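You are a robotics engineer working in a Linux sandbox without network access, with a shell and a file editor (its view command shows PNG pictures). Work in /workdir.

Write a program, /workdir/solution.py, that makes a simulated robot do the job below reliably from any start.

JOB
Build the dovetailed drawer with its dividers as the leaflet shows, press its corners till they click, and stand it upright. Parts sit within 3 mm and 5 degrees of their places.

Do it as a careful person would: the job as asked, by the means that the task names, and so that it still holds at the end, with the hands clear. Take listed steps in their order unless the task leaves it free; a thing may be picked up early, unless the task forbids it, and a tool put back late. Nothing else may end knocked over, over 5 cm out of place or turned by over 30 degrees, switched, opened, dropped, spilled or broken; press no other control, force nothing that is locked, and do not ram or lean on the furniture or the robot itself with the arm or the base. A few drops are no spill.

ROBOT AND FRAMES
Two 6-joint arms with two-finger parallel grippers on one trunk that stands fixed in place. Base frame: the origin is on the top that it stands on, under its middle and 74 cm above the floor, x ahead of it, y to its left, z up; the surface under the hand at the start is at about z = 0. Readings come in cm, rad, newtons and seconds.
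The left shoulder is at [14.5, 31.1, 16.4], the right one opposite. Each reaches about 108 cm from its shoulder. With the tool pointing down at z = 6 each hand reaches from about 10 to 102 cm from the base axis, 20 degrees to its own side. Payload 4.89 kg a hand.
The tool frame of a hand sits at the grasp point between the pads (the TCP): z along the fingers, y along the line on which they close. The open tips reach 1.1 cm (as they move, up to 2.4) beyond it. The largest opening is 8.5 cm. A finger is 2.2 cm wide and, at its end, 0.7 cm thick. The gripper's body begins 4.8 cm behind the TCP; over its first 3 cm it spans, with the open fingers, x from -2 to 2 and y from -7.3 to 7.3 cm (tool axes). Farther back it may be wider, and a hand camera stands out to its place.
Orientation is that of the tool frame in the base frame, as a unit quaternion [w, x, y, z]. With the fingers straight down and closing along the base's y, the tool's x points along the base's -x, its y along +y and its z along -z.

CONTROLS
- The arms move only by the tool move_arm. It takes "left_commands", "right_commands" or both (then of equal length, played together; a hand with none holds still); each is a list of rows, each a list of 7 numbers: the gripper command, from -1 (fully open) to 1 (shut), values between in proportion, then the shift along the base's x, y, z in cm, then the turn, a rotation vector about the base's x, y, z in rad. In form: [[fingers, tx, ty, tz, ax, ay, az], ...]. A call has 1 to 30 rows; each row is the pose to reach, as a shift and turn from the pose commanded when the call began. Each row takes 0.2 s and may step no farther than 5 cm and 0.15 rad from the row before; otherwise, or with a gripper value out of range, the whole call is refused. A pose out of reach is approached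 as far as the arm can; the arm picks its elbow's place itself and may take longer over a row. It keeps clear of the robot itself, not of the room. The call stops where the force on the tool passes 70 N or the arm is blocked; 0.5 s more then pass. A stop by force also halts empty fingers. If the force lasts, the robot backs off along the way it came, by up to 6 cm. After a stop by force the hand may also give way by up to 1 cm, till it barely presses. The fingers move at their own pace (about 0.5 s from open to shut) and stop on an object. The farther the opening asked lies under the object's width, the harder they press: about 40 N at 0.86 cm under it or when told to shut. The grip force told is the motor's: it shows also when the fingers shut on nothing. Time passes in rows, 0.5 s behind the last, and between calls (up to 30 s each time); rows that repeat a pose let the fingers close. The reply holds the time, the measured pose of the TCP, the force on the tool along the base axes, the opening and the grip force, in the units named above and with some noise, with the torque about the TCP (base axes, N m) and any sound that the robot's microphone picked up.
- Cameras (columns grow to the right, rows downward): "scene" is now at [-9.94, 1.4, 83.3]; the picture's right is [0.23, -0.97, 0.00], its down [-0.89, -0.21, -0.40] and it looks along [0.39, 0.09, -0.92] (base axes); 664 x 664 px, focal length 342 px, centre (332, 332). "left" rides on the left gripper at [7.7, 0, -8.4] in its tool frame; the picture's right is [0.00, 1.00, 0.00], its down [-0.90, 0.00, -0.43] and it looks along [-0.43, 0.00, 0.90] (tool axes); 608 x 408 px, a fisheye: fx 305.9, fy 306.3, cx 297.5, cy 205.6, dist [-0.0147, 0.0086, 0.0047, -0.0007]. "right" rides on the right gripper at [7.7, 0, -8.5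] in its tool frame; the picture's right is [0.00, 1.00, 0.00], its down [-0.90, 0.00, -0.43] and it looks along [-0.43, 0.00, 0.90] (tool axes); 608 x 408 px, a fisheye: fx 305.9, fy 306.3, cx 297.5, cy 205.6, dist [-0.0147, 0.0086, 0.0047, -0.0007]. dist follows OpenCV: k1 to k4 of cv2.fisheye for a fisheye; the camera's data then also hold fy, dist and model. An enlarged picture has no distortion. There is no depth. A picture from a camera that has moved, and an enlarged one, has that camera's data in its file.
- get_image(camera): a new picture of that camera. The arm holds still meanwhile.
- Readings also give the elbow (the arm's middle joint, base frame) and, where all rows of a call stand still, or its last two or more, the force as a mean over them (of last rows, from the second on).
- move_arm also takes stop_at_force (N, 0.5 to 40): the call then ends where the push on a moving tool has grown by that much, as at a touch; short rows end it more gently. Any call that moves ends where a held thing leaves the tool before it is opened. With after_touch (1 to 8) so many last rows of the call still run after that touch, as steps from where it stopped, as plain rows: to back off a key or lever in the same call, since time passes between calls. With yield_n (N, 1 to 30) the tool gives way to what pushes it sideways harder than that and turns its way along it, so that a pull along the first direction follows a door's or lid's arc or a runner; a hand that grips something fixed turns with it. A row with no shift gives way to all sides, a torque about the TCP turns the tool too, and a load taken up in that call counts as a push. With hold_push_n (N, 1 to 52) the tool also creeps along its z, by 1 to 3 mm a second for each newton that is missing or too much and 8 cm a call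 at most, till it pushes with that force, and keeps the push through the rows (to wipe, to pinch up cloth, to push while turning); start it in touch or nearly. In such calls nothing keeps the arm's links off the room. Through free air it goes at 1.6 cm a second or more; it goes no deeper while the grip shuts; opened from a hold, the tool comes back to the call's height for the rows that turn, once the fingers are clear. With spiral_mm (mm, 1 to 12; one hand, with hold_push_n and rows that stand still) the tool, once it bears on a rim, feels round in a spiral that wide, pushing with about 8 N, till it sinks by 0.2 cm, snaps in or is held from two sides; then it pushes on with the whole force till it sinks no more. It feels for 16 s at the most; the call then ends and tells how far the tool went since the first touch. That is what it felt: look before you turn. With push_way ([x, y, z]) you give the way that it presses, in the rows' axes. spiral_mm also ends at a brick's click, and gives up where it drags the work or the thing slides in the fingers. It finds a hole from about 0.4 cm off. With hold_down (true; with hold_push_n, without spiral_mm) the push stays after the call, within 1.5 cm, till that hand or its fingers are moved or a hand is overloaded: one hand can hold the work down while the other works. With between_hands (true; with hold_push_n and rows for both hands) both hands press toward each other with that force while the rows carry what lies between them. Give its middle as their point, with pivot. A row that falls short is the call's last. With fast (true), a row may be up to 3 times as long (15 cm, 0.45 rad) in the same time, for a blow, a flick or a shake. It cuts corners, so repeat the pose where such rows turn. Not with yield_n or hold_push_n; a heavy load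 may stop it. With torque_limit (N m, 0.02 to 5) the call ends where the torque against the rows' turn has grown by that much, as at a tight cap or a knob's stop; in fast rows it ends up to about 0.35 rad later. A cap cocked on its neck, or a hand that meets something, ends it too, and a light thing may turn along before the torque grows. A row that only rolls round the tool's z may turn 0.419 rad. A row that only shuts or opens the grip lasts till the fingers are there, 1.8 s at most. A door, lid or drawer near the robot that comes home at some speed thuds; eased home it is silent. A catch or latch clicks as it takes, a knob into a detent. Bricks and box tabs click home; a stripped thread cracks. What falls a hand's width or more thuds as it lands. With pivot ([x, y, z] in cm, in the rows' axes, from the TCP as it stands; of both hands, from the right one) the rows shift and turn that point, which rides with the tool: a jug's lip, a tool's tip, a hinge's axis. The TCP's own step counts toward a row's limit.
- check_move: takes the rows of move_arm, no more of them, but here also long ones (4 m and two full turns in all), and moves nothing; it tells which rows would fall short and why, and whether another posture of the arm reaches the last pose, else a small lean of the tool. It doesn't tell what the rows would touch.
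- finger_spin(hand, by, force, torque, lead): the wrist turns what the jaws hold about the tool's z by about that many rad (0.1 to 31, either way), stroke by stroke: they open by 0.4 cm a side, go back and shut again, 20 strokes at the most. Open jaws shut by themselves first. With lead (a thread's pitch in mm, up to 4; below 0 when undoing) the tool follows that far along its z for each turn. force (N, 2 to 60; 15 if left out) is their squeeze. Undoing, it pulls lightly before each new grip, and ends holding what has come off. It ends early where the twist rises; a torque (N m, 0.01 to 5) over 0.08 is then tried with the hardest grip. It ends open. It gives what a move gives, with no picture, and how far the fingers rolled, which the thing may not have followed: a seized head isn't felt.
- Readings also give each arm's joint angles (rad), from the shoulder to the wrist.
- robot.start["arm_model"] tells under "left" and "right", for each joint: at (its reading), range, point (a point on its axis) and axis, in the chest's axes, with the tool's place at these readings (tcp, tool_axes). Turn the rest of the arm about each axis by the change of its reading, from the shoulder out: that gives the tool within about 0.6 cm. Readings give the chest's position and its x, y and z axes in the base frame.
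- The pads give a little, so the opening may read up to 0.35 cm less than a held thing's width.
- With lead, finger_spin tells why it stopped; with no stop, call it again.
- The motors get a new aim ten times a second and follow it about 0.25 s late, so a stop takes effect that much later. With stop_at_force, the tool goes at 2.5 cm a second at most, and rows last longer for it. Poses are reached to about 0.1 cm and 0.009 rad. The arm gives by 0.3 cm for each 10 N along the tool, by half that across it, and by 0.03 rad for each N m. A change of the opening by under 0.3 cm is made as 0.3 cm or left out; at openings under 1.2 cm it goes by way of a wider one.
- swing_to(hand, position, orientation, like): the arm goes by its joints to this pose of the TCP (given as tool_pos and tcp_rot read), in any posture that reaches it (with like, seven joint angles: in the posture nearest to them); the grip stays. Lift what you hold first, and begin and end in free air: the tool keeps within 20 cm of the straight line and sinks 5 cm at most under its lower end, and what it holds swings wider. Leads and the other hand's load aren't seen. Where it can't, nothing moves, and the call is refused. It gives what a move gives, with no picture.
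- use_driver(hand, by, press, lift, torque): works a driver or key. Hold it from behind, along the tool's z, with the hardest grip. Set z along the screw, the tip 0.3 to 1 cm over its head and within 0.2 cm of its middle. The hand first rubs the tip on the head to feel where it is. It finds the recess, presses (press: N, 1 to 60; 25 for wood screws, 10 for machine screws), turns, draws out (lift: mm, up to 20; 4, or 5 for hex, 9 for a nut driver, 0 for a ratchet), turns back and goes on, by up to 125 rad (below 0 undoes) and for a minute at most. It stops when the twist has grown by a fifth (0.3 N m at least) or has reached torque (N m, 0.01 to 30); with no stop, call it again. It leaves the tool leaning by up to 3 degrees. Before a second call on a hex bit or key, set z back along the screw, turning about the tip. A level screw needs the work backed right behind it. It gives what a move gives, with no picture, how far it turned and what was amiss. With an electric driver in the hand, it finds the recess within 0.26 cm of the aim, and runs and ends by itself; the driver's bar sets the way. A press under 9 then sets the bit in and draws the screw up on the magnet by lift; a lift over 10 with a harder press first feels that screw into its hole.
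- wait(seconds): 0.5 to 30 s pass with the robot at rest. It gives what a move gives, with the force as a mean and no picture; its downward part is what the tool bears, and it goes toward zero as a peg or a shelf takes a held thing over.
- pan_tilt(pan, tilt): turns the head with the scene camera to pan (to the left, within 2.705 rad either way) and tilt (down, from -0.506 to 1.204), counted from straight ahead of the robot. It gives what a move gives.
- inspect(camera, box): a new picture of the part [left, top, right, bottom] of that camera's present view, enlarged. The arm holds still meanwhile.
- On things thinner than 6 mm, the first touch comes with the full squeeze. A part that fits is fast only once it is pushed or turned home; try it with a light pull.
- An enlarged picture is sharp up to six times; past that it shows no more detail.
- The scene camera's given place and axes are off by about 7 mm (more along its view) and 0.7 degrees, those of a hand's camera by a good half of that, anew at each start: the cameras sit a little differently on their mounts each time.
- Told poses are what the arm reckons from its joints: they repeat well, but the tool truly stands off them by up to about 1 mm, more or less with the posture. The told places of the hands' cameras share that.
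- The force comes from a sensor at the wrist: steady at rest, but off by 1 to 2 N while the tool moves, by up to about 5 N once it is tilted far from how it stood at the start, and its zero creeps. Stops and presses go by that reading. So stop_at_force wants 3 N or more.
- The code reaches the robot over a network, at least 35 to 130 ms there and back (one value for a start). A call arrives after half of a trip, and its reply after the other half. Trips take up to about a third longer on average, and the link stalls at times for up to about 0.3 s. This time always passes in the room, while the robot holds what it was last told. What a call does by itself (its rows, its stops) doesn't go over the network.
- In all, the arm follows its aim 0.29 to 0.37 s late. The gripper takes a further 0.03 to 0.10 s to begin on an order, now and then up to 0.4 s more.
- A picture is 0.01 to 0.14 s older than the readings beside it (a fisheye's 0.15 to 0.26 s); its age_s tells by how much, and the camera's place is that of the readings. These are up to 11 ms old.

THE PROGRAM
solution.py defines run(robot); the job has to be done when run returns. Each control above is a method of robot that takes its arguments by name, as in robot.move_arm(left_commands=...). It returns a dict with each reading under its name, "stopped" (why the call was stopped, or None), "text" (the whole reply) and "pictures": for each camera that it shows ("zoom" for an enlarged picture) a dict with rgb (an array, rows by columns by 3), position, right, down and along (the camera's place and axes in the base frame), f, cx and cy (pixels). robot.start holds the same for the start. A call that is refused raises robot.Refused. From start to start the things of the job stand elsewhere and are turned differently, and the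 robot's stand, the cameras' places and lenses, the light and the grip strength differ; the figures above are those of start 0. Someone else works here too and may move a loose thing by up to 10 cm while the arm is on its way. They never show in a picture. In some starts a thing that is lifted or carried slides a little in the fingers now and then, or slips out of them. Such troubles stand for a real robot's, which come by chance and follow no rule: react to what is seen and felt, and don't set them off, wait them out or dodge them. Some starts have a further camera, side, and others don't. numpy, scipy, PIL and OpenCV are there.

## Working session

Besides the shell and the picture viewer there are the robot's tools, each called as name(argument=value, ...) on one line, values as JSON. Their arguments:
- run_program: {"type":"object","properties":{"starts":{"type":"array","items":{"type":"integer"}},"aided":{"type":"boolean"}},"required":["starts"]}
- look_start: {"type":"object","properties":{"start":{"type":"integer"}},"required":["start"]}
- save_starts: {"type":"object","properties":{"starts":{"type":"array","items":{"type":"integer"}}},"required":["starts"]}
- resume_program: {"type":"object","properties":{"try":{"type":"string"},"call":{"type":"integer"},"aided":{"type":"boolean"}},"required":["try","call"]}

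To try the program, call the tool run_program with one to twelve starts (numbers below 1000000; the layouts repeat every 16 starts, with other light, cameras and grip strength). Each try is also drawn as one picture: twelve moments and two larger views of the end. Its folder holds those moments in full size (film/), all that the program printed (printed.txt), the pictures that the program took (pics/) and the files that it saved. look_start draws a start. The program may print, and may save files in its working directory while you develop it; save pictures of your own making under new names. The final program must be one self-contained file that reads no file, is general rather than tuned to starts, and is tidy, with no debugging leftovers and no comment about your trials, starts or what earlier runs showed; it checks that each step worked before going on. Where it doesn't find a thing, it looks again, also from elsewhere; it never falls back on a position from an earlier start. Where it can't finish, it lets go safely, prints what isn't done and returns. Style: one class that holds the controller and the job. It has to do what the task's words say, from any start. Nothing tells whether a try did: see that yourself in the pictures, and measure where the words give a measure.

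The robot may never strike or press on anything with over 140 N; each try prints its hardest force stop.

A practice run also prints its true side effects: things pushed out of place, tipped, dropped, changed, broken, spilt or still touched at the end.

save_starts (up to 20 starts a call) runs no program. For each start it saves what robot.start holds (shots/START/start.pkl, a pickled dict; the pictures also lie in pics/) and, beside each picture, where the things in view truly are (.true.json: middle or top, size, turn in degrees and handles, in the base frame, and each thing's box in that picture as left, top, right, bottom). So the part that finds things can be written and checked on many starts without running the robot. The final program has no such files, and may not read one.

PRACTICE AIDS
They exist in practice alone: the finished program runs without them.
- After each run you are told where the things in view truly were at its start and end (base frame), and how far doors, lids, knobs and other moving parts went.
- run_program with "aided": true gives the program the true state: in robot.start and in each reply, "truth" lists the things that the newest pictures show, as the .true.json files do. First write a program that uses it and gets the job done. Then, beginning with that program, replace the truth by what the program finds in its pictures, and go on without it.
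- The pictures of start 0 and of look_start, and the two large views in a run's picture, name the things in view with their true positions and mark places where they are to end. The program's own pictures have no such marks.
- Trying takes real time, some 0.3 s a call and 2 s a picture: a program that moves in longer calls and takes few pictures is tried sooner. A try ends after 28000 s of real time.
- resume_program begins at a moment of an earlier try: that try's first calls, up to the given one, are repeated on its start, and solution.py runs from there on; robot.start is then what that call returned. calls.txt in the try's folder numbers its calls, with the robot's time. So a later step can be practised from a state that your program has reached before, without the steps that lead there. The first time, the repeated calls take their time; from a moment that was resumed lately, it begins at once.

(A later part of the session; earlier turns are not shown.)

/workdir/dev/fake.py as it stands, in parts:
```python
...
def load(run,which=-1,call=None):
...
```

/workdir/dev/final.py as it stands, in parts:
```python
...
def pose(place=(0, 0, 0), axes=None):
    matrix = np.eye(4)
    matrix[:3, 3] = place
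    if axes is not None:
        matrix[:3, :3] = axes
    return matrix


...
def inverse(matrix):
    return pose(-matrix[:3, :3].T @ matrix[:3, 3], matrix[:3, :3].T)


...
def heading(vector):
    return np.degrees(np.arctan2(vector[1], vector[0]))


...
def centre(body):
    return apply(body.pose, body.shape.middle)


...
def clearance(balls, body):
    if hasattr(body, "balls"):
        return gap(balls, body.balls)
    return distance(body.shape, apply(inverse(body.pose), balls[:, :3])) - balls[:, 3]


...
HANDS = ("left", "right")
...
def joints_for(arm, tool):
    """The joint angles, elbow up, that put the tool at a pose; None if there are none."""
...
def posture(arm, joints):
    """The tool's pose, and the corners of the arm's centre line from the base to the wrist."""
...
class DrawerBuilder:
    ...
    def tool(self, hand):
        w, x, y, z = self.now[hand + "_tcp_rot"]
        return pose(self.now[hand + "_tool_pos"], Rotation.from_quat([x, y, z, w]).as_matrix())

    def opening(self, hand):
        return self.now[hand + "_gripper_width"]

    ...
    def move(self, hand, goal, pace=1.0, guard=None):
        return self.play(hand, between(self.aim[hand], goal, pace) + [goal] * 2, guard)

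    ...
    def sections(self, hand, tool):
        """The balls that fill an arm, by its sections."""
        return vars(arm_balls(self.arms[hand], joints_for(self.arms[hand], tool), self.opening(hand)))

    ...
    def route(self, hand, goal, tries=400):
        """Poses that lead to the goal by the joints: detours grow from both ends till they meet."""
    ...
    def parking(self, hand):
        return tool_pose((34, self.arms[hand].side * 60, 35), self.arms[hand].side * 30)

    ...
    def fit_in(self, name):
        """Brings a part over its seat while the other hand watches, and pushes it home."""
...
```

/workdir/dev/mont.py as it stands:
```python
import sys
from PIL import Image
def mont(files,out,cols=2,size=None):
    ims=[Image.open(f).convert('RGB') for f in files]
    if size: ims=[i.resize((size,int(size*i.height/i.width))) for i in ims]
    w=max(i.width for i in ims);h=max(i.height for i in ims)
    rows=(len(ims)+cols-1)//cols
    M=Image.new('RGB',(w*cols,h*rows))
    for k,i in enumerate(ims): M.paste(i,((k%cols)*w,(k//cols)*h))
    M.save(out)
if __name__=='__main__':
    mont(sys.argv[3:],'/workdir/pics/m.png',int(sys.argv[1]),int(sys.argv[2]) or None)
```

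View /workdir/pics/m.png

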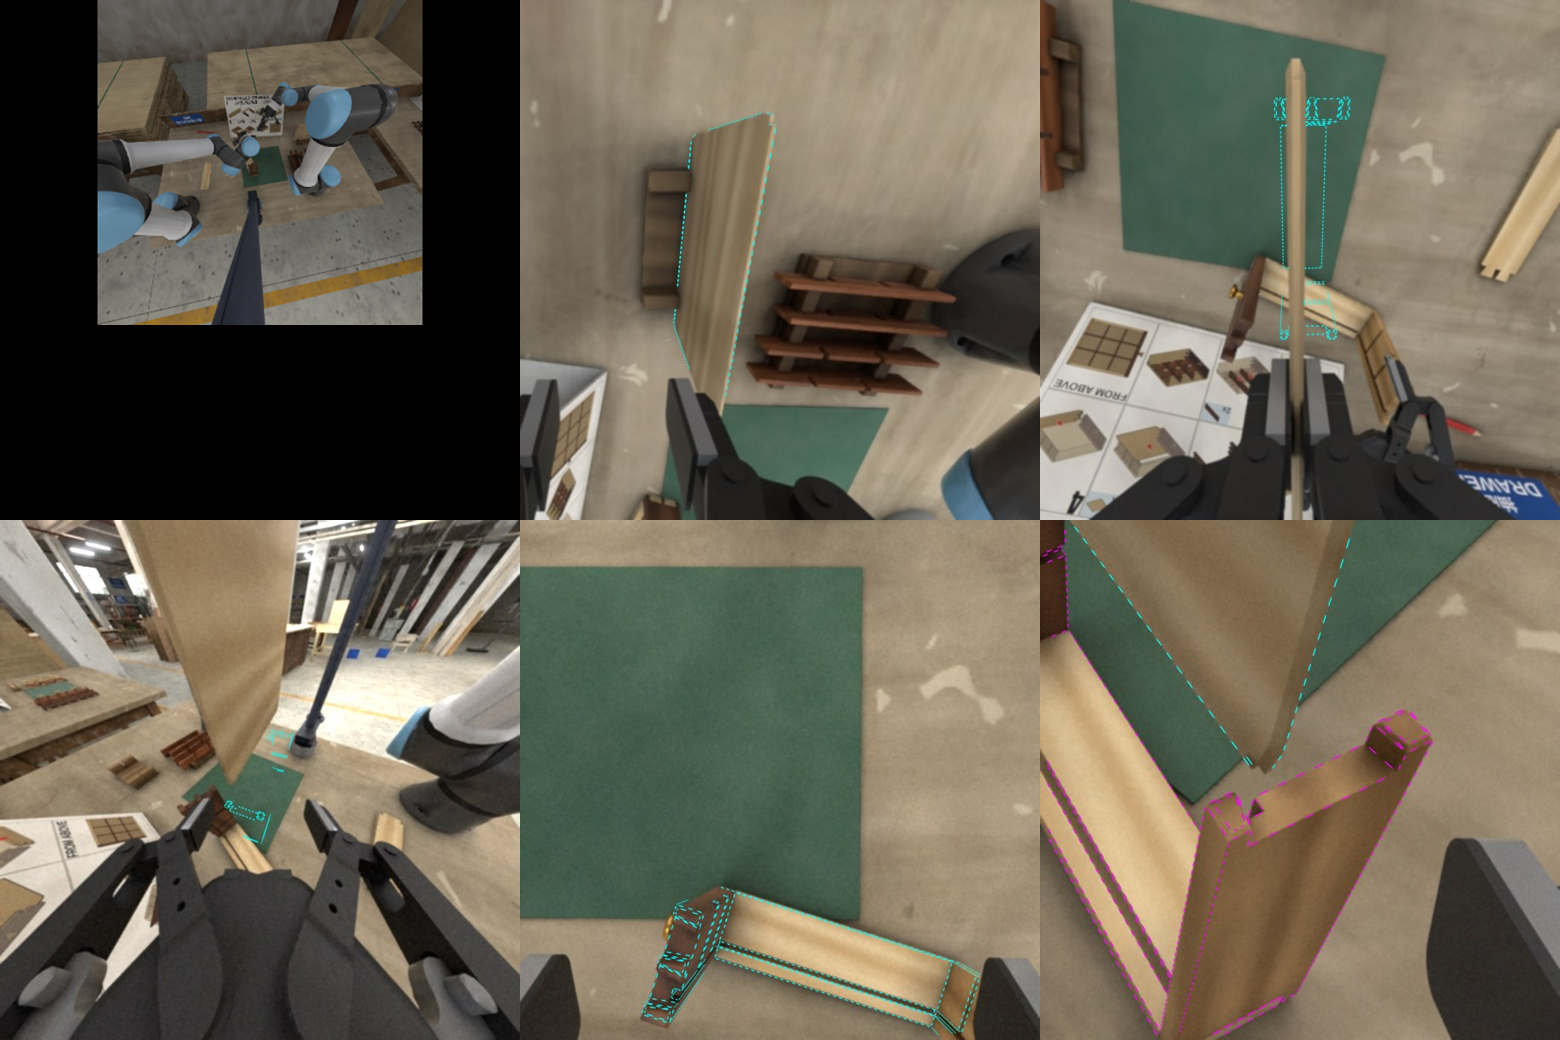

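```bash
cd /workdir/dev; cat > t31.py <<'EOF'
from fake import *
b=load('059_start120',call=134)
for h in HANDS:
    t=b.tool(h); print(h,t[:3,3],t[:3,2],t[:3,1],b.opening(h),b.now[h+'_joint angles'], joints_for(b.arms[h],t), b.now[h+'_force'])
print(b.now['text'])
print('drawer',centre(b.drawer), b.drawer.pose)
hand='left'
path=b.route(hand,b.parking(hand))
print(len(path))
for t in [b.aim[hand]]+path:
    s=b.sections(hand,t)
    print(t[:3,3],t[:3,2],{k:round(float(clearance(v,b.drawer).min()),1) for k,v in s.items()})
EOF
python3 t31.py
```

```text
left [34.03 -0.25 17.39] [ 0.7   0.13 -0.7 ] [-0.18  0.98 -0.  ] 7.33 [1.042, 0.168, 0.0, 2.173, 2.677, 2.306, 1.091] [1.04 0.17 2.17 2.68 2.31 1.09] [1.8, -2.3, -0.7]
right [ 46.75 -11.    17.49] [-0.38  0.63 -0.68] [-0.78  0.18  0.6 ] 8.51 [0.045, 0.187, 0.0, 1.913, 1.62, 0.864, -1.29] [ 0.05  0.19  1.91  1.62  0.87 -1.29] [-0.7, -0.6, -0.5]
clock: 346.8
left_tool_pos: [34.03, -0.25, 17.39]
left_tcp_rot: [0.386, -0.083, 0.918, 0.034]
left_force: [1.8, -2.3, -0.7]
left_mean force: [1.91, -2.2, -0.51]
left_ft_torque: [0.3, 0.07, 0.28]
left_gripper_width: 7.33
left_grasp_force: 0.2
left_joint angles: [1.042, 0.168, 0.0, 2.173, 2.677, 2.306, 1.091]
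left_elbow: [9.03, 35.5, 58.3]
right_tool_pos: [46.75, -11.0, 17.49]
right_tcp_rot: [0.015, -0.5, 0.767, 0.402]
right_force: [-0.7, -0.6, -0.5]
right_mean force: [-0.5, -0.81, -0.31]
right_ft_torque: [0.15, -0.07, -0.13]
right_gripper_width: 8.51
right_grasp_force: 0.0
right_joint angles: [0.045, 0.187, 0.0, 1.913, 1.62, 0.864, -1.29]
right_elbow: [13.78, -40.9, 58.2]
left joints allow a turn about the tool's z of: [4.014, -1.92]
chest position: [-0.01, 0.01, 16.4]
chest axes: [[1.0, 0.0, 0.0], [0.0, 1.0, 0.0], [0.0, 0.0, 1.0]]
head pan, tilt: [-0.162, 1.121]
drawer [30.1  -1.03  9.69] [[ 0.98 -0.18  0.   30.77]
 [ 0.18  0.98 -0.   -3.74]
 [-0.    0.    1.    0.2 ]
 [ 0.    0.    0.    1.  ]]
32
[34.06 -0.23 17.43] [ 0.7   0.13 -0.7 ] {'base': 36.3, 'upper': 28.7, 'forearm': 7.3, 'wrist': 7.0, 'camera': -1.9, 'palm': 2.4, 'fingers': 3.8}
[36.42  1.59 17.86] [ 0.68  0.17 -0.72] {'base': 36.3, 'upper': 28.6, 'forearm': 8.3, 'wrist': 7.8, 'camera': 0.8, 'palm': 4.0, 'fingers': 1.1}
[38.63  3.57 18.31] [ 0.65  0.2  -0.74] {'base': 36.3, 'upper': 28.1, 'forearm': 9.3, 'wrist': 9.2, 'camera': 3.4, 'palm': 2.5, 'fingers': -0.6}
[40.68  5.68 18.78] [ 0.61  0.23 -0.75] {'base': 36.3, 'upper': 27.2, 'forearm': 10.3, 'wrist': 10.3, 'camera': 5.9, 'palm': 3.0, 'fingers': -0.1}
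[42.56  7.92 19.25] [ 0.58  0.26 -0.77] {'base': 36.3, 'upper': 26.4, 'forearm': 11.4, 'wrist': 11.0, 'camera': 4.3, 'palm': 2.7, 'fingers': 0.7}
[44.26 10.27 19.75] [ 0.54  0.29 -0.79] {'base': 36.3, 'upper': 25.7, 'forearm': 12.4, 'wrist': 10.9, 'camera': 2.5, 'palm': 4.1, 'fingers': 1.9}
[45.78 12.72 20.25] [ 0.51  0.31 -0.8 ] {'base': 36.3, 'upper': 25.0, 'forearm': 13.5, 'wrist': 11.7, 'camera': 3.2, 'palm': 5.0, 'fingers': 4.0}
[47.1  15.24 20.77] [ 0.47  0.33 -0.82] {'base': 36.3, 'upper': 24.3, 'forearm': 15.3, 'wrist': 12.5, 'camera': 5.2, 'palm': 5.7, 'fingers': 4.5}
[48.23 17.81 21.3 ] [ 0.43  0.35 -0.83] {'base': 36.3, 'upper': 23.8, 'forearm': 17.3, 'wrist': 13.8, 'camera': 7.3, 'palm': 6.3, 'fingers': 6.3}
[49.16 20.43 21.84] [ 0.39  0.36 -0.85] {'base': 36.3, 'upper': 23.2, 'forearm': 19.3, 'wrist': 15.1, 'camera': 8.9, 'palm': 8.1, 'fingers': 8.0}
[49.89 23.08 22.4 ] [ 0.35  0.37 -0.86] {'base': 36.3, 'upper': 22.8, 'forearm': 21.5, 'wrist': 15.9, 'camera': 11.1, 'palm': 10.3, 'fingers': 9.4}
[50.42 25.73 22.96] [ 0.31  0.37 -0.87] {'base': 36.3, 'upper': 22.4, 'forearm': 23.7, 'wrist': 16.7, 'camera': 13.4, 'palm': 11.9, 'fingers': 11.7}
[50.76 28.37 23.54] [ 0.27  0.37 -0.89] {'base': 36.3, 'upper': 22.1, 'forearm': 25.9, 'wrist': 17.5, 'camera': 15.8, 'palm': 14.4, 'fingers': 14.2}
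[50.9  30.98 24.12] [ 0.24  0.37 -0.9 ] {'base': 36.3, 'upper': 21.8, 'forearm': 28.2, 'wrist': 18.3, 'camera': 18.3, 'palm': 15.9, 'fingers': 16.7}
[50.86 33.56 24.72] [ 0.2   0.36 -0.91] {'base': 36.3, 'upper': 21.7, 'forearm': 30.5, 'wrist': 19.1, 'camera': 20.7, 'palm': 18.4, 'fingers': 19.2}
[50.65 36.07 25.32] [ 0.17  0.35 -0.92] {'base': 36.3, 'upper': 21.5, 'forearm': 32.7, 'wrist': 20.3, 'camera': 23.2, 'palm': 20.1, 'fingers': 21.8}
[50.26 38.51 25.93] [ 0.13  0.34 -0.93] {'base': 36.3, 'upper': 21.5, 'forearm': 33.5, 'wrist': 22.9, 'camera': 25.7, 'palm': 22.6, 'fingers': 24.0}
[49.71 40.87 26.55] [ 0.1   0.33 -0.94] {'base': 36.3, 'upper': 21.4, 'forearm': 33.4, 'wrist': 25.2, 'camera': 28.1, 'palm': 25.2, 'fingers': 25.2}
[49.01 43.13 27.18] [ 0.08  0.31 -0.95] {'base': 36.3, 'upper': 21.5, 'forearm': 33.2, 'wrist': 26.4, 'camera': 30.5, 'palm': 27.8, 'fingers': 27.4}
[48.18 45.28 27.81] [ 0.05  0.29 -0.96] {'base': 36.3, 'upper': 21.8, 'forearm': 33.0, 'wrist': 28.3, 'camera': 31.7, 'palm': 30.4, 'fingers': 29.2}
[47.22 47.31 28.45] [ 0.03  0.26 -0.96] {'base': 36.3, 'upper': 22.1, 'forearm': 32.8, 'wrist': 30.2, 'camera': 33.4, 'palm': 32.3, 'fingers': 31.2}
[46.15 49.21 29.1 ] [ 0.01  0.24 -0.97] {'base': 36.3, 'upper': 22.4, 'forearm': 32.6, 'wrist': 32.0, 'camera': 35.5, 'palm': 34.6, 'fingers': 33.1}
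[44.99 50.98 29.74] [-0.    0.21 -0.98] {'base': 36.3, 'upper': 22.6, 'forearm': 32.3, 'wrist': 33.8, 'camera': 37.5, 'palm': 36.2, 'fingers': 35.2}
[43.74 52.61 30.4 ] [-0.02  0.19 -0.98] {'base': 36.3, 'upper': 22.9, 'forearm': 32.1, 'wrist': 35.5, 'camera': 39.6, 'palm': 38.4, 'fingers': 37.3}
[42.43 54.1  31.05] [-0.02  0.16 -0.99] {'base': 36.3, 'upper': 22.7, 'forearm': 31.8, 'wrist': 37.2, 'camera': 41.6, 'palm': 40.3, 'fingers': 39.2}
[41.06 55.44 31.71] [-0.03  0.13 -0.99] {'base': 36.3, 'upper': 22.3, 'forearm': 31.5, 'wrist': 38.7, 'camera': 43.4, 'palm': 42.2, 'fingers': 41.1}
[39.66 56.64 32.37] [-0.03  0.1  -0.99] {'base': 36.3, 'upper': 21.9, 'forearm': 31.2, 'wrist': 40.1, 'camera': 45.1, 'palm': 44.1, 'fingers': 42.8}
[38.24 57.69 33.03] [-0.03  0.08 -1.  ] {'base': 36.3, 'upper': 21.5, 'forearm': 30.9, 'wrist': 41.5, 'camera': 46.7, 'palm': 45.7, 'fingers': 44.4}
[36.81 58.6  33.69] [-0.02  0.05 -1.  ] {'base': 36.3, 'upper': 21.1, 'forearm': 30.6, 'wrist': 42.7, 'camera': 48.2, 'palm': 47.5, 'fingers': 45.9}
[35.4  59.37 34.34] [-0.01  0.02 -1.  ] {'base': 36.3, 'upper': 20.8, 'forearm': 30.2, 'wrist': 43.8, 'camera': 49.5, 'palm': 49.2, 'fingers': 47.2}
[34. 60. 35.] [ 0. -0. -1.] {'base': 36.3, 'upper': 20.5, 'forearm': 29.8, 'wrist': 44.7, 'camera': 50.7, 'palm': 50.7, 'fingers': 48.5}
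[34. 60. 35.] [ 0.  0. -1.] {'base': 36.3, 'upper': 20.5, 'forearm': 29.8, 'wrist': 44.7, 'camera': 50.7, 'palm': 50.7, 'fingers': 48.5}
[34. 60. 35.] [ 0.  0. -1.] {'base': 36.3, 'upper': 20.5, 'forearm': 29.8, 'wrist': 44.7, 'camera': 50.7, 'palm': 50.7, 'fingers': 48.5}
```

```bash
cd /workdir; for s in 116 118; do echo == $s; awk '/STEP fit_in bottom/,/STEP fit_in right side/' runs/059_start$s/log.txt | grep -v "spot\|clasp" | cut -c1-150; done; grep -B6 -A3 LEANT runs/059_start116/log.txt | cut -c1-170
```

```text
== 116
[125 t308 c43] STEP fit_in bottom rss 266
[136 t336 c44] fetched bottom by right width 0.40 along [-0.02  0.01 -1.  ] place [35.47 17.31 17.98] along [ 0.01  0.   -1.  ]
[139 t351 c48] vantage left True [46.77 27.85 29.19] along [-0.61 -0.59 -0.53]
[141 t351 c50] gauge bottom share 0.86 seen 209 slid 0.11 cm 0.7 deg
[141 t351 c50] look bottom close False share 0.86/0.79 misfit [ 0.26  0.07 23.05  0.26  0.09 22.82]
[147 t358 c52] look bottom close True share 0.89/0.77 misfit [-0.05  0.   17.18 -0.05  0.   17.21]
[154 t368 c53] look bottom close True share 0.93/0.77 misfit [-0.03 -0.04 17.93 -0.03 -0.02 17.98]
[157 t383 c54]    reply None | row 23 (right hand): the force on the tool changed by as much as was asked; the comm
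[159 t391 c54]    reply None | row 3 (right hand): the force on the tool changed by as much as was asked; the comma
[161 t396 c54]    reply None | row 4 (right hand): the force on the tool changed by as much as was asked; the comma
[163 t400 c54]    reply None | row 4 (right hand): the force on the tool changed by as much as was asked; the comma
[164 t405 c54] TROUBLE the bottom does not go in < sink < fit_in < attempt < persist < build < run
[164 t405 c54] sunk [ 0.02 -0.08  0.39  0.01 -0.06  0.4 ] force [-1.6 -0.3  2.6]
[167 t420 c54] fetched bottom by right width 0.40 along [-0.   -0.01 -1.  ] place [35.41 17.38 18.7 ] along [-0. -0. -1.]
[169 t431 c59] vantage left True [46.64 27.82 29.23] along [-0.61 -0.59 -0.53]
[171 t431 c61] gauge bottom share 0.86 seen 222 slid 1.00 cm 0.2 deg
[171 t431 c61] look bottom close False share 0.86/0.78 misfit [-0.01  0.09 21.9  -0.01  0.09 21.93]
[180 t446 c63] look bottom close True share 0.87/0.79 misfit [ 0.09  0.1  17.92  0.09  0.12 17.78]
[188 t473 c63]    reply None | row 23 (right hand): the force on the tool changed by as much as was asked; the comm
[188 t478 c63] sunk [-0.02  0.05  0.06 -0.01  0.02  0.11] force [ 1.  -0.8  0.6]
[190 t482 c63] pressed (8, 2) force [-0.27 -1.39  9.15] clicks 2 z 19.85 [0.02 0.14 0.08 0.02 0.12 0.1 ]
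[193 t483 c65] gauge bottom share 0.86 seen 199 slid 0.09 cm 0.5 deg
[193 t483 c65] look bottom close False share 0.86/0.73 misfit [ 0.06 -0.04  0.06  0.06 -0.03  0.01]
[196 t491 c65] STEP fit_in right side rss 277
== 118
[123 t312 c46] STEP fit_in bottom rss 267
[134 t340 c48] fetched bottom by right width 0.39 along [-0.03 -0.01 -1.  ] place [34.09  5.7  17.95] along [ 0.  0. -1.]
[138 t359 c51] vantage left True [42.01 19.63 28.19] along [-0.44 -0.76 -0.48]
[140 t359 c52] gauge bottom share 0.73 seen 170 slid 0.11 cm 0.2 deg
[140 t359 c52] look bottom close False share 0.73/0.66 misfit [ 0.21  0.09 23.01  0.13  0.24 22.92]
[149 t375 c54] look bottom close True share 0.86/0.70 misfit [-0.01 -0.16 17.8  -0.02 -0.14 17.81]
[155 t389 c54]    reply None | row 10 (right hand): the force on the tool changed by as much as was asked; the comm
[157 t395 c54]    reply None | row 3 (right hand): the force on the tool changed by as much as was asked; the comma
[159 t400 c54]    reply None | row 4 (right hand): the force on the tool changed by as much as was asked; the comma
[161 t404 c54]    reply None | row 4 (right hand): the force on the tool changed by as much as was asked; the comma
[162 t409 c54] TROUBLE the bottom does not go in < sink < fit_in < attempt < persist < build < run
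[162 t409 c54] sunk [-0.09  0.12 16.77 -0.06  0.08 16.86] force [-1.1 -0.9  2.6]
[164 t416 c54] fetched bottom by right width 0.39 along [-0.01 -0.   -1.  ] place [34.02  5.75 17.92] along [-0.  0. -1.]
[167 t432 c58] vantage left True [40.23 16.53 24.64] along [-0.43 -0.76 -0.48]
[169 t432 c60] gauge bottom share 0.63 seen 164 slid 0.17 cm 1.2 deg
[169 t432 c60] look bottom close False share 0.63/0.70 misfit [-0.61  0.48 23.35 -0.37  0.05 22.87]
[177 t445 c61] look bottom close True share 0.85/0.69 misfit [-0.05 -0.1  17.7  -0.07 -0.06 17.75]
[185 t473 c62]    reply None | row 23 (right hand): the force on the tool changed by as much as was asked; the comm
[185 t478 c62] sunk [ 0.09 -0.02 -0.05  0.06  0.03  0.01] force [-0.3  0.   0.2]
[188 t483 c62] pressed (8, 2) force [-0.24  0.15 10.8 ] clicks 2 z 17.87 [ 0.12  0.02 -0.09  0.09  0.07 -0.03]
[191 t485 c64] gauge bottom share 0.82 seen 162 slid 0.10 cm 0.4 deg
[191 t485 c64] look bottom close False share 0.82/0.60 misfit [-0.06 -0.1   0.02 -0.07 -0.09 -0.01]
[194 t493 c64] STEP fit_in right side rss 278
[351 t830 c104] look second long divider close False share 0.59/0.70 misfit [-0.01  0.02 -0.08  0.01 -0.09 -0.13]
[354 t838 c104] STEP fit_in first short divider rss 277
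[357 t846 c104] spot right first short divider [ 18.65 -18.6    2.9 ] x-21.8 y68.2 up[ 0.01 -0.    1.  ] share 0.68 seen 141
[359 t849 c104] spot right first short divider [ 18.64 -18.58   2.9 ] x-21.9 y68.1 up[ 0. -0.  1.] share 0.78 seen 182
[361 t853 c104] clasp right first short divider hold w0.6 o0 lean 0 at [ 18.58 -18.57   5.52] along [ 0.01 -0.01 -1.  ] opening 0.60 force [ 0.47 -0.61  1.11]
[362 t856 c104] fetched first short divider by right width 0.60 along [ 0.01 -0.01 -1.  ] place [34.2   6.39  6.13] along [ 0.  0. -1.]
[364 t861 c107]    LEANT the left wrist leant on something, up to 6 N
[364 t870 c107] vantage left True [46.15  9.64 11.72] along [-0.85 -0.23 -0.47]
[366 t870 c110] gauge first short divider share 0.59 seen 279 slid 0.09 cm 0.1 deg
[366 t870 c110] look first short divider close False share 0.59/0.58 misfit [-0.05 -0.07  9.65  0.02 -0.06  9.63]
```

```bash
cd /workdir; for f in runs/059*/log.txt; do echo -n "$f: "; awk '/STEP press_corners/,/STEP stand_upright/' $f | grep -E "reply (snap|pop)|pressed" | sed -E 's/.*reply (snap|pop).*/\1/; s/.*force \[ *[-0-9.]+ +[-0-9.]+ +([-0-9.]+) *\] clicks ([0-9]) z ([0-9.]+).*/F\1,c\2/' | tr '\n' ' '; echo; done; grep -c "reply pop" runs/059*/log.txt | tr '\n' ' '; echo; grep -n "def refit" -A22 src/a_geo.py; grep -n "def unslide" -A22 src/a_geo.py; grep -n "def clearance" -A16 src/a_geo.py
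```

```text
runs/059_start116/log.txt: snap F29.34,c3 F30.46,c3 F30.27,c3 
runs/059_start117/log.txt: snap F29.64,c3 F29.06,c3 F30.61,c3 
runs/059_start118/log.txt: snap F27.51,c3 F27.39,c3 F27.68,c3 
runs/059_start119/log.txt: snap F27.87,c3 F28.66,c3 F28.49,c3 
runs/059_start120/log.txt: 
runs/059_start121/log.txt: snap F27.56,c3 F28.6,c3 F27.89,c3 
runs/059_start122/log.txt: snap F28.43,c3 F30.11,c3 F27.01,c3 
runs/059_start123/log.txt: 
runs/059_start124/log.txt: snap F29.24,c3 F28.07,c3 F30.28,c3 
runs/059_start125/log.txt: snap F29.59,c3 F26.19,c3 F28.44,c3 
runs/059_start126/log.txt: snap F28.86,c3 F30.49,c3 F26.5,c3 
runs/059_start127/log.txt: F27.34,c3 F28.84,c3 F28.28,c3 
runs/059_start116/log.txt:0 runs/059_start117/log.txt:0 runs/059_start118/log.txt:0 runs/059_start119/log.txt:0 runs/059_start120/log.txt:0 runs/059_start121/log.txt:0 runs/059_start122/log.txt:0 runs/059_start123/log.txt:0 runs/059_start124/log.txt:0 runs/059_start125/log.txt:0 runs/059_start126/log.txt:0 runs/059_start127/log.txt:0 
321:def refit(views, body, scenery, radii, slide=0.5, mounts=()):
322-    """Fits a body that rests on the table: it may slide and turn there, but hardly rise or tilt."""
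323-    upright = abs(body.pose[2, :3]) > 0.7
324-    body.told = body.pose
325-    body.doubt = np.r_[np.where(upright, 0.02, slide), np.where(upright, slide / 10, 0.015 if body.stand else 0.004)]
326-    fit(views, [body], scenery, radii, mounts)
327-
328-
329-def edge_maps(view, sigma):
330-    """How clearly each pixel shows an edge, at this blur; a map for each of twelve directions, one below the other."""
331-    octave = round(2 * np.log2(max(sigma, 0.8))) / 2
332-    if octave not in view.maps:
333-        smooth = cv2.GaussianBlur(view.image, (0, 0), 2 ** octave)
334-        dx, dy = (cv2.Sobel(smooth, cv2.CV_32F, *order) * (2 ** octave / 4) for order in ((1, 0), (0, 1)))
335-        xx, xy, yy = (np.einsum("ijk,ijk->ij", a, b) * view.mask for a, b in ((dx, dx), (dx, dy), (dy, dy)))
336-        angles = np.arange(12, dtype=np.float32)[:, None, None] * np.pi / 6
337-        aligned = np.sqrt(np.maximum(1.5 * (xx - yy) * np.cos(angles) + 3 * xy * np.sin(angles) - (xx + yy) / 2, 0))
338-        aligned /= aligned + 12
339-        view.maps[octave] = np.vstack(np.uint8(128.5 + 127 * (aligned - aligned.mean(0))))
340-    return view.maps[octave]
341-
342-
343-def search(views, body, steps, scenery=(), blur=0.1, samples=250):
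543:def unslide(views, body, tool, scenery, far):
544-    """Moves a held body within the plane of the pads to where the views show it."""
545-    x, y, z = tool[:3, :3].T
546-
547-    def slide(probe, halves, pitches, blur):
548-        ways = np.r_[x, 0, 0, 0], np.r_[z, 0, 0, 0], np.r_[np.cross(y, centre(probe) - tool[:3, 3]), y]
549-        probe.support = search(views, probe, lattice(*zip(ways, halves, pitches)), scenery, blur)
550-        return probe
551-
552-    tilts = [Record(shape=body.shape, pose=turn(tilt[:3], tool[:3, 3]) @ body.pose)
553-             for tilt in lattice((np.r_[y, 0, 0, 0], far / 3, 0.22))]
554-    body.pose = boldest([slide(tilt, (far, far, 0.1), (0.25, 0.25, 0.025), 0.3) for tilt in tilts], 1)[0].pose
555-    slide(body, (0.5, 0.5, 0.05), (0.06, 0.06, 0.006), 0.08)
556-
557-
558-def lattice(*axes):
559-    """All sums of steps along the given (direction of six numbers, half range, pitch)."""
560-    steps = np.zeros((1, 6))
561-    for direction, half, pitch in axes:
562-        count = int(round(half / pitch))
563-        steps = (steps[:, None] + np.outer(np.arange(-count, count + 1) * pitch, direction)).reshape(-1, 6)
564-    return steps
565-
109:def clearance(balls, body):
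110-    if hasattr(body, "balls"):
111-        return gap(balls, body.balls)
112-    return distance(body.shape, apply(inverse(body.pose), balls[:, :3])) - balls[:, 3]
113-
114-
115-def plank(shape):
116-    """The frame and half size of the box round a board: x along its length, y across its width."""
117-    low, high = shape.points.min(0), shape.points.max(0)
118-    order = np.argsort(low - high)
119-    x, y, _ = np.eye(3)[order]
120-    return pose((low + high) / 2, np.c_[x, y, np.cross(x, y)]), (high - low)[order] / 2
121-
122-
123-def twins(shape):
124-    """The turns of a board, in its own frame, that leave its outline about as it is."""
125-    frame = plank(shape)[0]
```

```bash
cd /workdir/dev; grep -h "leaflet" ../runs/059_start116/log.txt | cut -c1-150; cat > t32.py <<'EOF'
from fake import *
b=load('059_start116',call=354)
L=b.parts['leaflet']; print('leaflet',centre(L),heading(L.pose[:3,0]),L.pose[:3,3])
for h in HANDS: print(h,b.tool(h)[:3,3],b.tool(h)[:3,2])
import json,glob
for f in sorted(glob.glob('/workdir/runs/059_start116/pics/36[4-9]*.json')): 
    j=json.load(open(f)); print(f[-14:],j['position'],j['along'])
part=b.parts['first short divider']
old=b.play
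def play(hand,path,guard=None):
    if hand=='left' and len(path)>5:
        print('path',hand,len(path))
        for t in path:
            s=b.sections(hand,t); c=posture(b.arms[hand],joints_for(b.arms[hand],t))[1]
            g={k:round(float(clearance(v,L).min()),1) for k,v in s.items() if k in('forearm','wrist','camera','palm')}
            if min(g.values())<6: print(t[:3,3],t[:3,2],g,c[4],c[5],c[6], round(float(clearance(s['wrist'],b.unseen).min()),1))
    old(hand,path,guard)
b.play=play
b.spot=lambda *a,**k:None
def clasp(hand,part,hold):
    b.move(hand,part.pose@hold.tool); b.jaw[hand]=0.86; part.grip,part.width=inverse(hold.tool),hold.width; b.held[hand]=part
b.clasp=clasp
def look(*a): raise SystemExit
b.look=look
b.fit_in('first short divider')
EOF
python3 t32.py; grep -l LEANT ../runs/*/log.txt
```

```text
[18 t34 c3] locate leaflet views 1 [73.7  13.55 13.25] x0.0 y90.0 up[0. 0. 1.] merit 0.70 ok True
leaflet [74.5  14.74 13.26] 0.07589813568371223 [74.49 14.73  0.01]
left [38.75 19.92 15.53] [-0.07 -0.86 -0.51]
right [37.75  4.17 12.06] [ 0.01 -0.   -1.  ]
path left 20
path left 26
[48.51 14.68 14.43] [-0.79 -0.28 -0.55] {'forearm': 11.6, 'wrist': 5.2, 'camera': 16.9, 'palm': 8.6} [63.16 35.55 35.77] [61.66 22.23 35.77] [67.53 21.57 27.7 ] 11.4
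[47.44 12.15 13.12] [-0.82 -0.26 -0.51] {'forearm': 10.0, 'wrist': 4.4, 'camera': 16.7, 'palm': 8.2} [63.93 32.52 33.83] [61.77 19.29 33.83] [67.25 18.39 25.52] 11.6
[46.18  9.66 11.77] [-0.85 -0.23 -0.48] {'forearm': 8.7, 'wrist': 3.8, 'camera': 16.6, 'palm': 7.9} [64.47 29.4  31.83] [61.65 16.3  31.83] [66.73 15.21 23.29] 12.1
[46.18  9.66 11.77] [-0.85 -0.23 -0.48] {'forearm': 8.7, 'wrist': 3.8, 'camera': 16.6, 'palm': 7.9} [64.47 29.4  31.83] [61.65 16.3  31.83] [66.73 15.21 23.29] 12.1
[46.18  9.66 11.77] [-0.85 -0.23 -0.48] {'forearm': 8.7, 'wrist': 3.8, 'camera': 16.6, 'palm': 7.9} [64.47 29.4  31.83] [61.65 16.3  31.83] [66.73 15.21 23.29] 12.1
../runs/045_start72/log.txt
../runs/046_start72/log.txt
../runs/047_start87/log.txt
../runs/047_start88/log.txt
../runs/051_start37/log.txt
../runs/059_start116/log.txt
```

```bash
cd /workdir/dev; cat > t33.py <<'EOF'
from fake import *
T={4:(69.2,15.1,-90),5:(64.4,-15.1,-88),6:(67.2,-9.0,-89),7:(66.1,-8.3,-96),8:(62.8,-11.0,-97),9:(64.3,14.2,-92),10:(61.4,28.8,-71),11:(66.6,8.5,-87),12:(70.1,-7.5,-90),13:(64.3,10.7,-84),14:(68.0,25.4,-92),15:(69.5,-7.9,-89),1:(66.7,7.1,-88),2:(66.2,19.6,-87)}
import os
for d in sorted(glob.glob('/workdir/runs/04[37]_*')+glob.glob('/workdir/runs/05[259]_*')):
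    r=os.path.basename(d); n=int(r.split('start')[1])%16
    if len(glob.glob(d+'/state_*'))<2 or n not in T: continue
    state,_=pickle.load(open(sorted(glob.glob(d+'/state_*'))[1],'rb'))
    L=state['parts']['leaflet']
    print(r,n,centre(L)[:2]-T[n][:2],round(heading(L.pose[:3,0])-90-T[n][2],1),round(L.merit,2),round(getattr(L,'share',0),2))
EOF
python3 t33.py; cd ..; ls runs/059_start116 | grep leaflet; grep -n "def candidates" -A42 src/a_geo.py
```

```text
043_start65 1 [ 0.41 -0.59] 0.5 0.9 0.84
043_start66 2 [ 0.44 -0.08] 0.1 0.88 0.96
043_start68 4 [0.17 0.49] 2.4 0.9 0.76
043_start70 6 [0.19 0.06] 0.2 0.98 0.99
043_start72 8 [1.39 0.96] -0.9 0.99 0.89
043_start73 9 [0.43 0.03] 0.1 0.98 0.9
043_start75 11 [ 3.99 -0.07] 1.3 0.77 0.57
043_start76 12 [-0.35  0.32] 0.3 0.99 0.88
043_start78 14 [ 4.91 -0.27] 0.0 0.76 0.66
047_start81 1 [ 1.1  -0.71] 4.7 0.98 0.65
047_start82 2 [ 0.43 -0.61] -0.1 0.88 0.73
047_start84 4 [-0.5   0.44] 0.0 0.9 0.85
047_start85 5 [0.69 0.33] -0.2 0.87 0.9
047_start86 6 [0.71 0.13] -0.9 0.9 0.89
047_start87 7 [-0.23  0.05] 0.9 0.9 0.9
047_start88 8 [ 0.   -0.23] 0.4 0.9 0.91
047_start89 9 [0.6  0.67] -0.1 0.9 0.76
047_start90 10 [0.25 0.18] -0.2 0.78 0.81
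047_start91 11 [-0.14  0.14] 0.8 0.9 0.86
052_start100 4 [1.04 0.4 ] -0.5 0.85 0.88
052_start101 5 [-0.12  0.07] 0.3 0.94 0.96
052_start102 6 [9.86 0.38] -176.8 0.71 0.72
052_start103 7 [-0.04  0.05] 0.7 0.9 0.9
052_start92 12 [0.76 0.15] 0.4 0.85 0.94
052_start93 13 [ 0.36 -0.52] -0.1 0.98 0.96
052_start94 14 [0.84 0.49] 1.0 0.8 0.8
052_start95 15 [-0.11 -0.01] 0.1 0.89 0.87
052_start97 1 [0.53 0.17] 0.3 0.9 0.75
052_start98 2 [0.32 0.43] 1.4 0.9 0.8
055_start106 10 [0.9  0.56] 2.5 0.66 0.65
055_start113 1 [-0.04  0.52] 0.0 0.99 0.81
059_start116 4 [ 5.3  -0.36] 0.1 0.7 0.67
059_start117 5 [ 0.3 -0. ] -0.1 0.86 0.91
059_start118 6 [0.94 1.01] 0.2 0.98 0.88
059_start119 7 [0.38 1.17] -0.7 0.9 0.71
059_start120 8 [1.99 0.56] -0.0 0.7 0.85
059_start121 9 [4.1  0.29] -6.1 0.71 0.62
059_start122 10 [3.92 0.95] -4.0 0.65 0.52
059_start123 11 [3.88 0.5 ] -2.1 0.65 0.72
059_start124 12 [ 0.64 -0.4 ] 0.2 0.98 0.89
059_start125 13 [-0.03 -0.38] 0.1 0.9 0.89
059_start126 14 [ 9.33 -0.79] 181.6 0.81 0.73
059_start127 15 [0.14 0.12] -0.0 0.82 0.93
d0018_locate_leaflet_0.jpg
454:def candidates(views, body, known, count=12):
455-    """The likeliest distinct poses of a body in any of the views, each with its view."""
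456-    finder = sweep if corners(body)[:, 2].max() > 8 else scan
457-    guesses = [(*guess, view) for view in views for guess in finder(masked(view, known), body)]
458-    chosen = []
459-    for _, middle, yaw, view in sorted(guesses, key=lambda guess: -guess[0]):
460-        if len(chosen) < count and all(view is not seen or np.linalg.norm(middle - other) > 2.5
461-                                       or np.cos(np.radians(yaw - angle)) < 0.9 for other, angle, seen in chosen):
462-            chosen.append((middle, yaw, view))
463-    return [(slid(body, middle, yaw), view) for middle, yaw, view in chosen]
464-
465-
466-def line_support(view, ends):
467-    """How clearly the view shows an edge between each pair of pixels."""
468-    size = np.array(view.mask.shape[::-1])
469-    rows = np.round(np.angle((ends[:, 1] - ends[:, 0]) @ [1j, -1]) * 12 / np.pi) % 12 * size[1]
470-    pixels = np.linspace(ends[:, 0], ends[:, 1], 24, axis=1).clip(0, size - 1)
471-    return sample(edge_maps(view, 1.4), pixels + rows[:, None, None] * [0, 1]).mean(1) - 128
472-
473-
474-def strokes(view):
475-    """The boldest straight edges in a view, each as the rays to its two ends."""
476-    red, green, _ = np.moveaxis(view.image * (110 / view.image.mean()), 2, 0)
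477-    detector = cv2.createLineSegmentDetector(scale=0.6)
478-    found = [detector.detect(np.uint8(layer.clip(0, 255)))[0] for layer in (1.2 * green, 3 * (red - green) + 40)]
479-    ends = np.vstack([lines for lines in found if lines is not None] + [np.eye(1, 4)[None]]).reshape(-1, 2, 2)
480-    ends = ends[np.argsort(-line_support(view, ends) * np.linalg.norm(ends[:, 1] - ends[:, 0], axis=1))[:50]]
481-    return np.dstack([ends - view.centre, np.full(ends.shape[:2], view.f)]) @ view.pose[:3, :3].T
482-
483-
484-def rods(views, length, known):
485-    """Distinct lines in space of this length, each by its two ends, that show as an edge in all the views."""
486-    rays, pieces = [strokes(view) for view in views], []
487-    for i, j in itertools.permutations(range(len(views)), 2):
488-        eye, normals = views[i].pose[:3, 3], unit(np.cross(rays[j][:, 0], rays[j][:, 1]))
489-        depths = normals @ (views[j].pose[:3, 3] - eye) / (rays[i] @ normals.T + 1e-9)
490-        pieces += list((eye + depths[..., None] * rays[i][:, :, None]).swapaxes(1, 2).reshape(-1, 2, 3))
491-    pieces = np.reshape([(a, b) for a, b in pieces if np.linalg.norm(b - a) < length + 3
492-                         and -0.4 < min(a[2], b[2]) and max(a[2], b[2]) < 23], (-1, 2, 3))
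493-    if len(pieces) == 0:
494-        return []
495-    reach = length * unit(pieces[:, 1:] - pieces[:, :1])
496-    lines = np.array([pieces.mean(1, keepdims=True) + reach * [[k / 10 - 0.5], [k / 10 + 0.5]] for k in range(-4, 5)])
```

```bash
cd /workdir; python3 dev/mont.py 3 560 $(for s in 116 121 122 123 126 124; do ls runs/059_start$s/d*_locate_leaflet_0.jpg | head -1; done); grep -n "^def sweep" -A26 src/a_geo.py; grep -n "^def search" -A26 src/a_geo.py; grep -h "locate leaflet" runs/059_start{116,121,122,123,126,124}/log.txt | cut -c1-130
```

```text
440:def sweep(view, body):
441-    """Likely places and turns (score, middle, yaw) of a tall body, whose looks change from place to place."""
442-    middle, steps, guesses = centre(body), lattice((E[0], 7.8, 0.6), (E[1], 7.8, 0.6)), []
443-    for dx, dy, yaw in itertools.product((-15, 0, 15), (-15, 0, 15), range(0, 360, 6)):
444-        probe = Record(shape=body.shape, pose=slid(body, sighted(view, middle[2]) + (dx, dy, 0), yaw))
445-        guesses.append((search([view], probe, steps, blur=0.6, samples=120), centre(probe), yaw))
446-    return guesses
447-
448-
449-def slid(body, middle, yaw):
450-    """The body's pose with its middle moved there and turned by so many degrees about the upright."""
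451-    return pose(middle - centre(body)) @ spin(Z, yaw, centre(body)) @ body.pose
452-
453-
454-def candidates(views, body, known, count=12):
455-    """The likeliest distinct poses of a body in any of the views, each with its view."""
456-    finder = sweep if corners(body)[:, 2].max() > 8 else scan
457-    guesses = [(*guess, view) for view in views for guess in finder(masked(view, known), body)]
458-    chosen = []
459-    for _, middle, yaw, view in sorted(guesses, key=lambda guess: -guess[0]):
460-        if len(chosen) < count and all(view is not seen or np.linalg.norm(middle - other) > 2.5
461-                                       or np.cos(np.radians(yaw - angle)) < 0.9 for other, angle, seen in chosen):
462-            chosen.append((middle, yaw, view))
463-    return [(slid(body, middle, yaw), view) for middle, yaw, view in chosen]
464-
465-
466-def line_support(view, ends):
343:def search(views, body, steps, scenery=(), blur=0.1, samples=250):
344-    """Moves a body by the one of the steps (shift and turn, base axes) that lays its edges on the most contrast."""
345-    score, middle = np.zeros(len(steps)), centre(body)
346-    turns = Rotation.from_rotvec(steps[:, 3:]).as_matrix()
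347-    for view in views:
348-        edges = visible_edges(view, body, scenery)
349-        if len(edges.points) == 0:
350-            continue
351-        pick = slice(None, None, len(edges.points) // samples + 1)
352-        maps, size = edge_maps(view, 0.5 * blur * np.median(edges.scale)), np.array(view.mask.shape[::-1])
353-        rows = np.round(np.angle(edges.normals[pick] @ [1, 1j]) * 12 / np.pi) % 12 * size[1]
354-        weights = balance(edges.kind)[pick] * pick.step
355-        lens = np.c_[np.eye(3, 2) * view.f, np.r_[view.centre, 1]] @ view.pose[:3, :3].T
356-        motions = lens @ np.dstack([turns, middle + steps[:, :3] - view.pose[:3, 3]])
357-        points = np.c_[edges.points[pick] - middle, np.ones(len(rows))].T.astype(np.float32)
358-        for k in range(0, len(steps), 2000):
359-            x, y, depth = (motions[k:k + 2000].astype(np.float32) @ points).transpose(1, 0, 2)
360-            x, y = (x / depth.clip(1)).clip(0, size[0] - 1), (y / depth.clip(1)).clip(0, size[1] - 1) + rows
361-            score[k:k + 2000] += (cv2.remap(maps, np.float32(x), np.float32(y), cv2.INTER_LINEAR) - 128.0) @ weights
362-    body.pose = moved(body.pose, steps[score.argmax()], body.shape.middle)
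363-    return score.max()
364-
365-
366-def framed(view, points):
367-    """Which points lie in the picture with no arm before them."""
368-    pixels = project(view, points)
369-    inside = (pixels > 6).all(1) & (pixels < np.array(view.image.shape[1::-1]) - 7).all(1)
[18 t34 c3] locate leaflet views 1 [73.7  13.55 13.25] x0.0 y90.0 up[0. 0. 1.] merit 0.70 ok True
[18 t35 c4] locate leaflet views 1 [68.04 15.21 13.25] x-1.1 y88.9 up[0. 0. 1.] merit 0.71 ok True
[18 t37 c4] locate leaflet views 1 [65.32 30.32 13.25] x18.0 y108.0 up[0. 0. 1.] merit 0.65 ok True
[18 t36 c4] locate leaflet views 1 [69.66  8.48 13.25] x3.7 y93.7 up[0. 0. 1.] merit 0.65 ok True
[18 t35 c4] locate leaflet views 1 [76.86 26.93 13.25] x-177.7 y-87.7 up[0. 0. 1.] merit 0.81 ok True
[18 t38 c4] locate leaflet views 1 [71.58 -7.47 13.25] x0.0 y90.0 up[0. 0. 1.] merit 0.98 ok True
```

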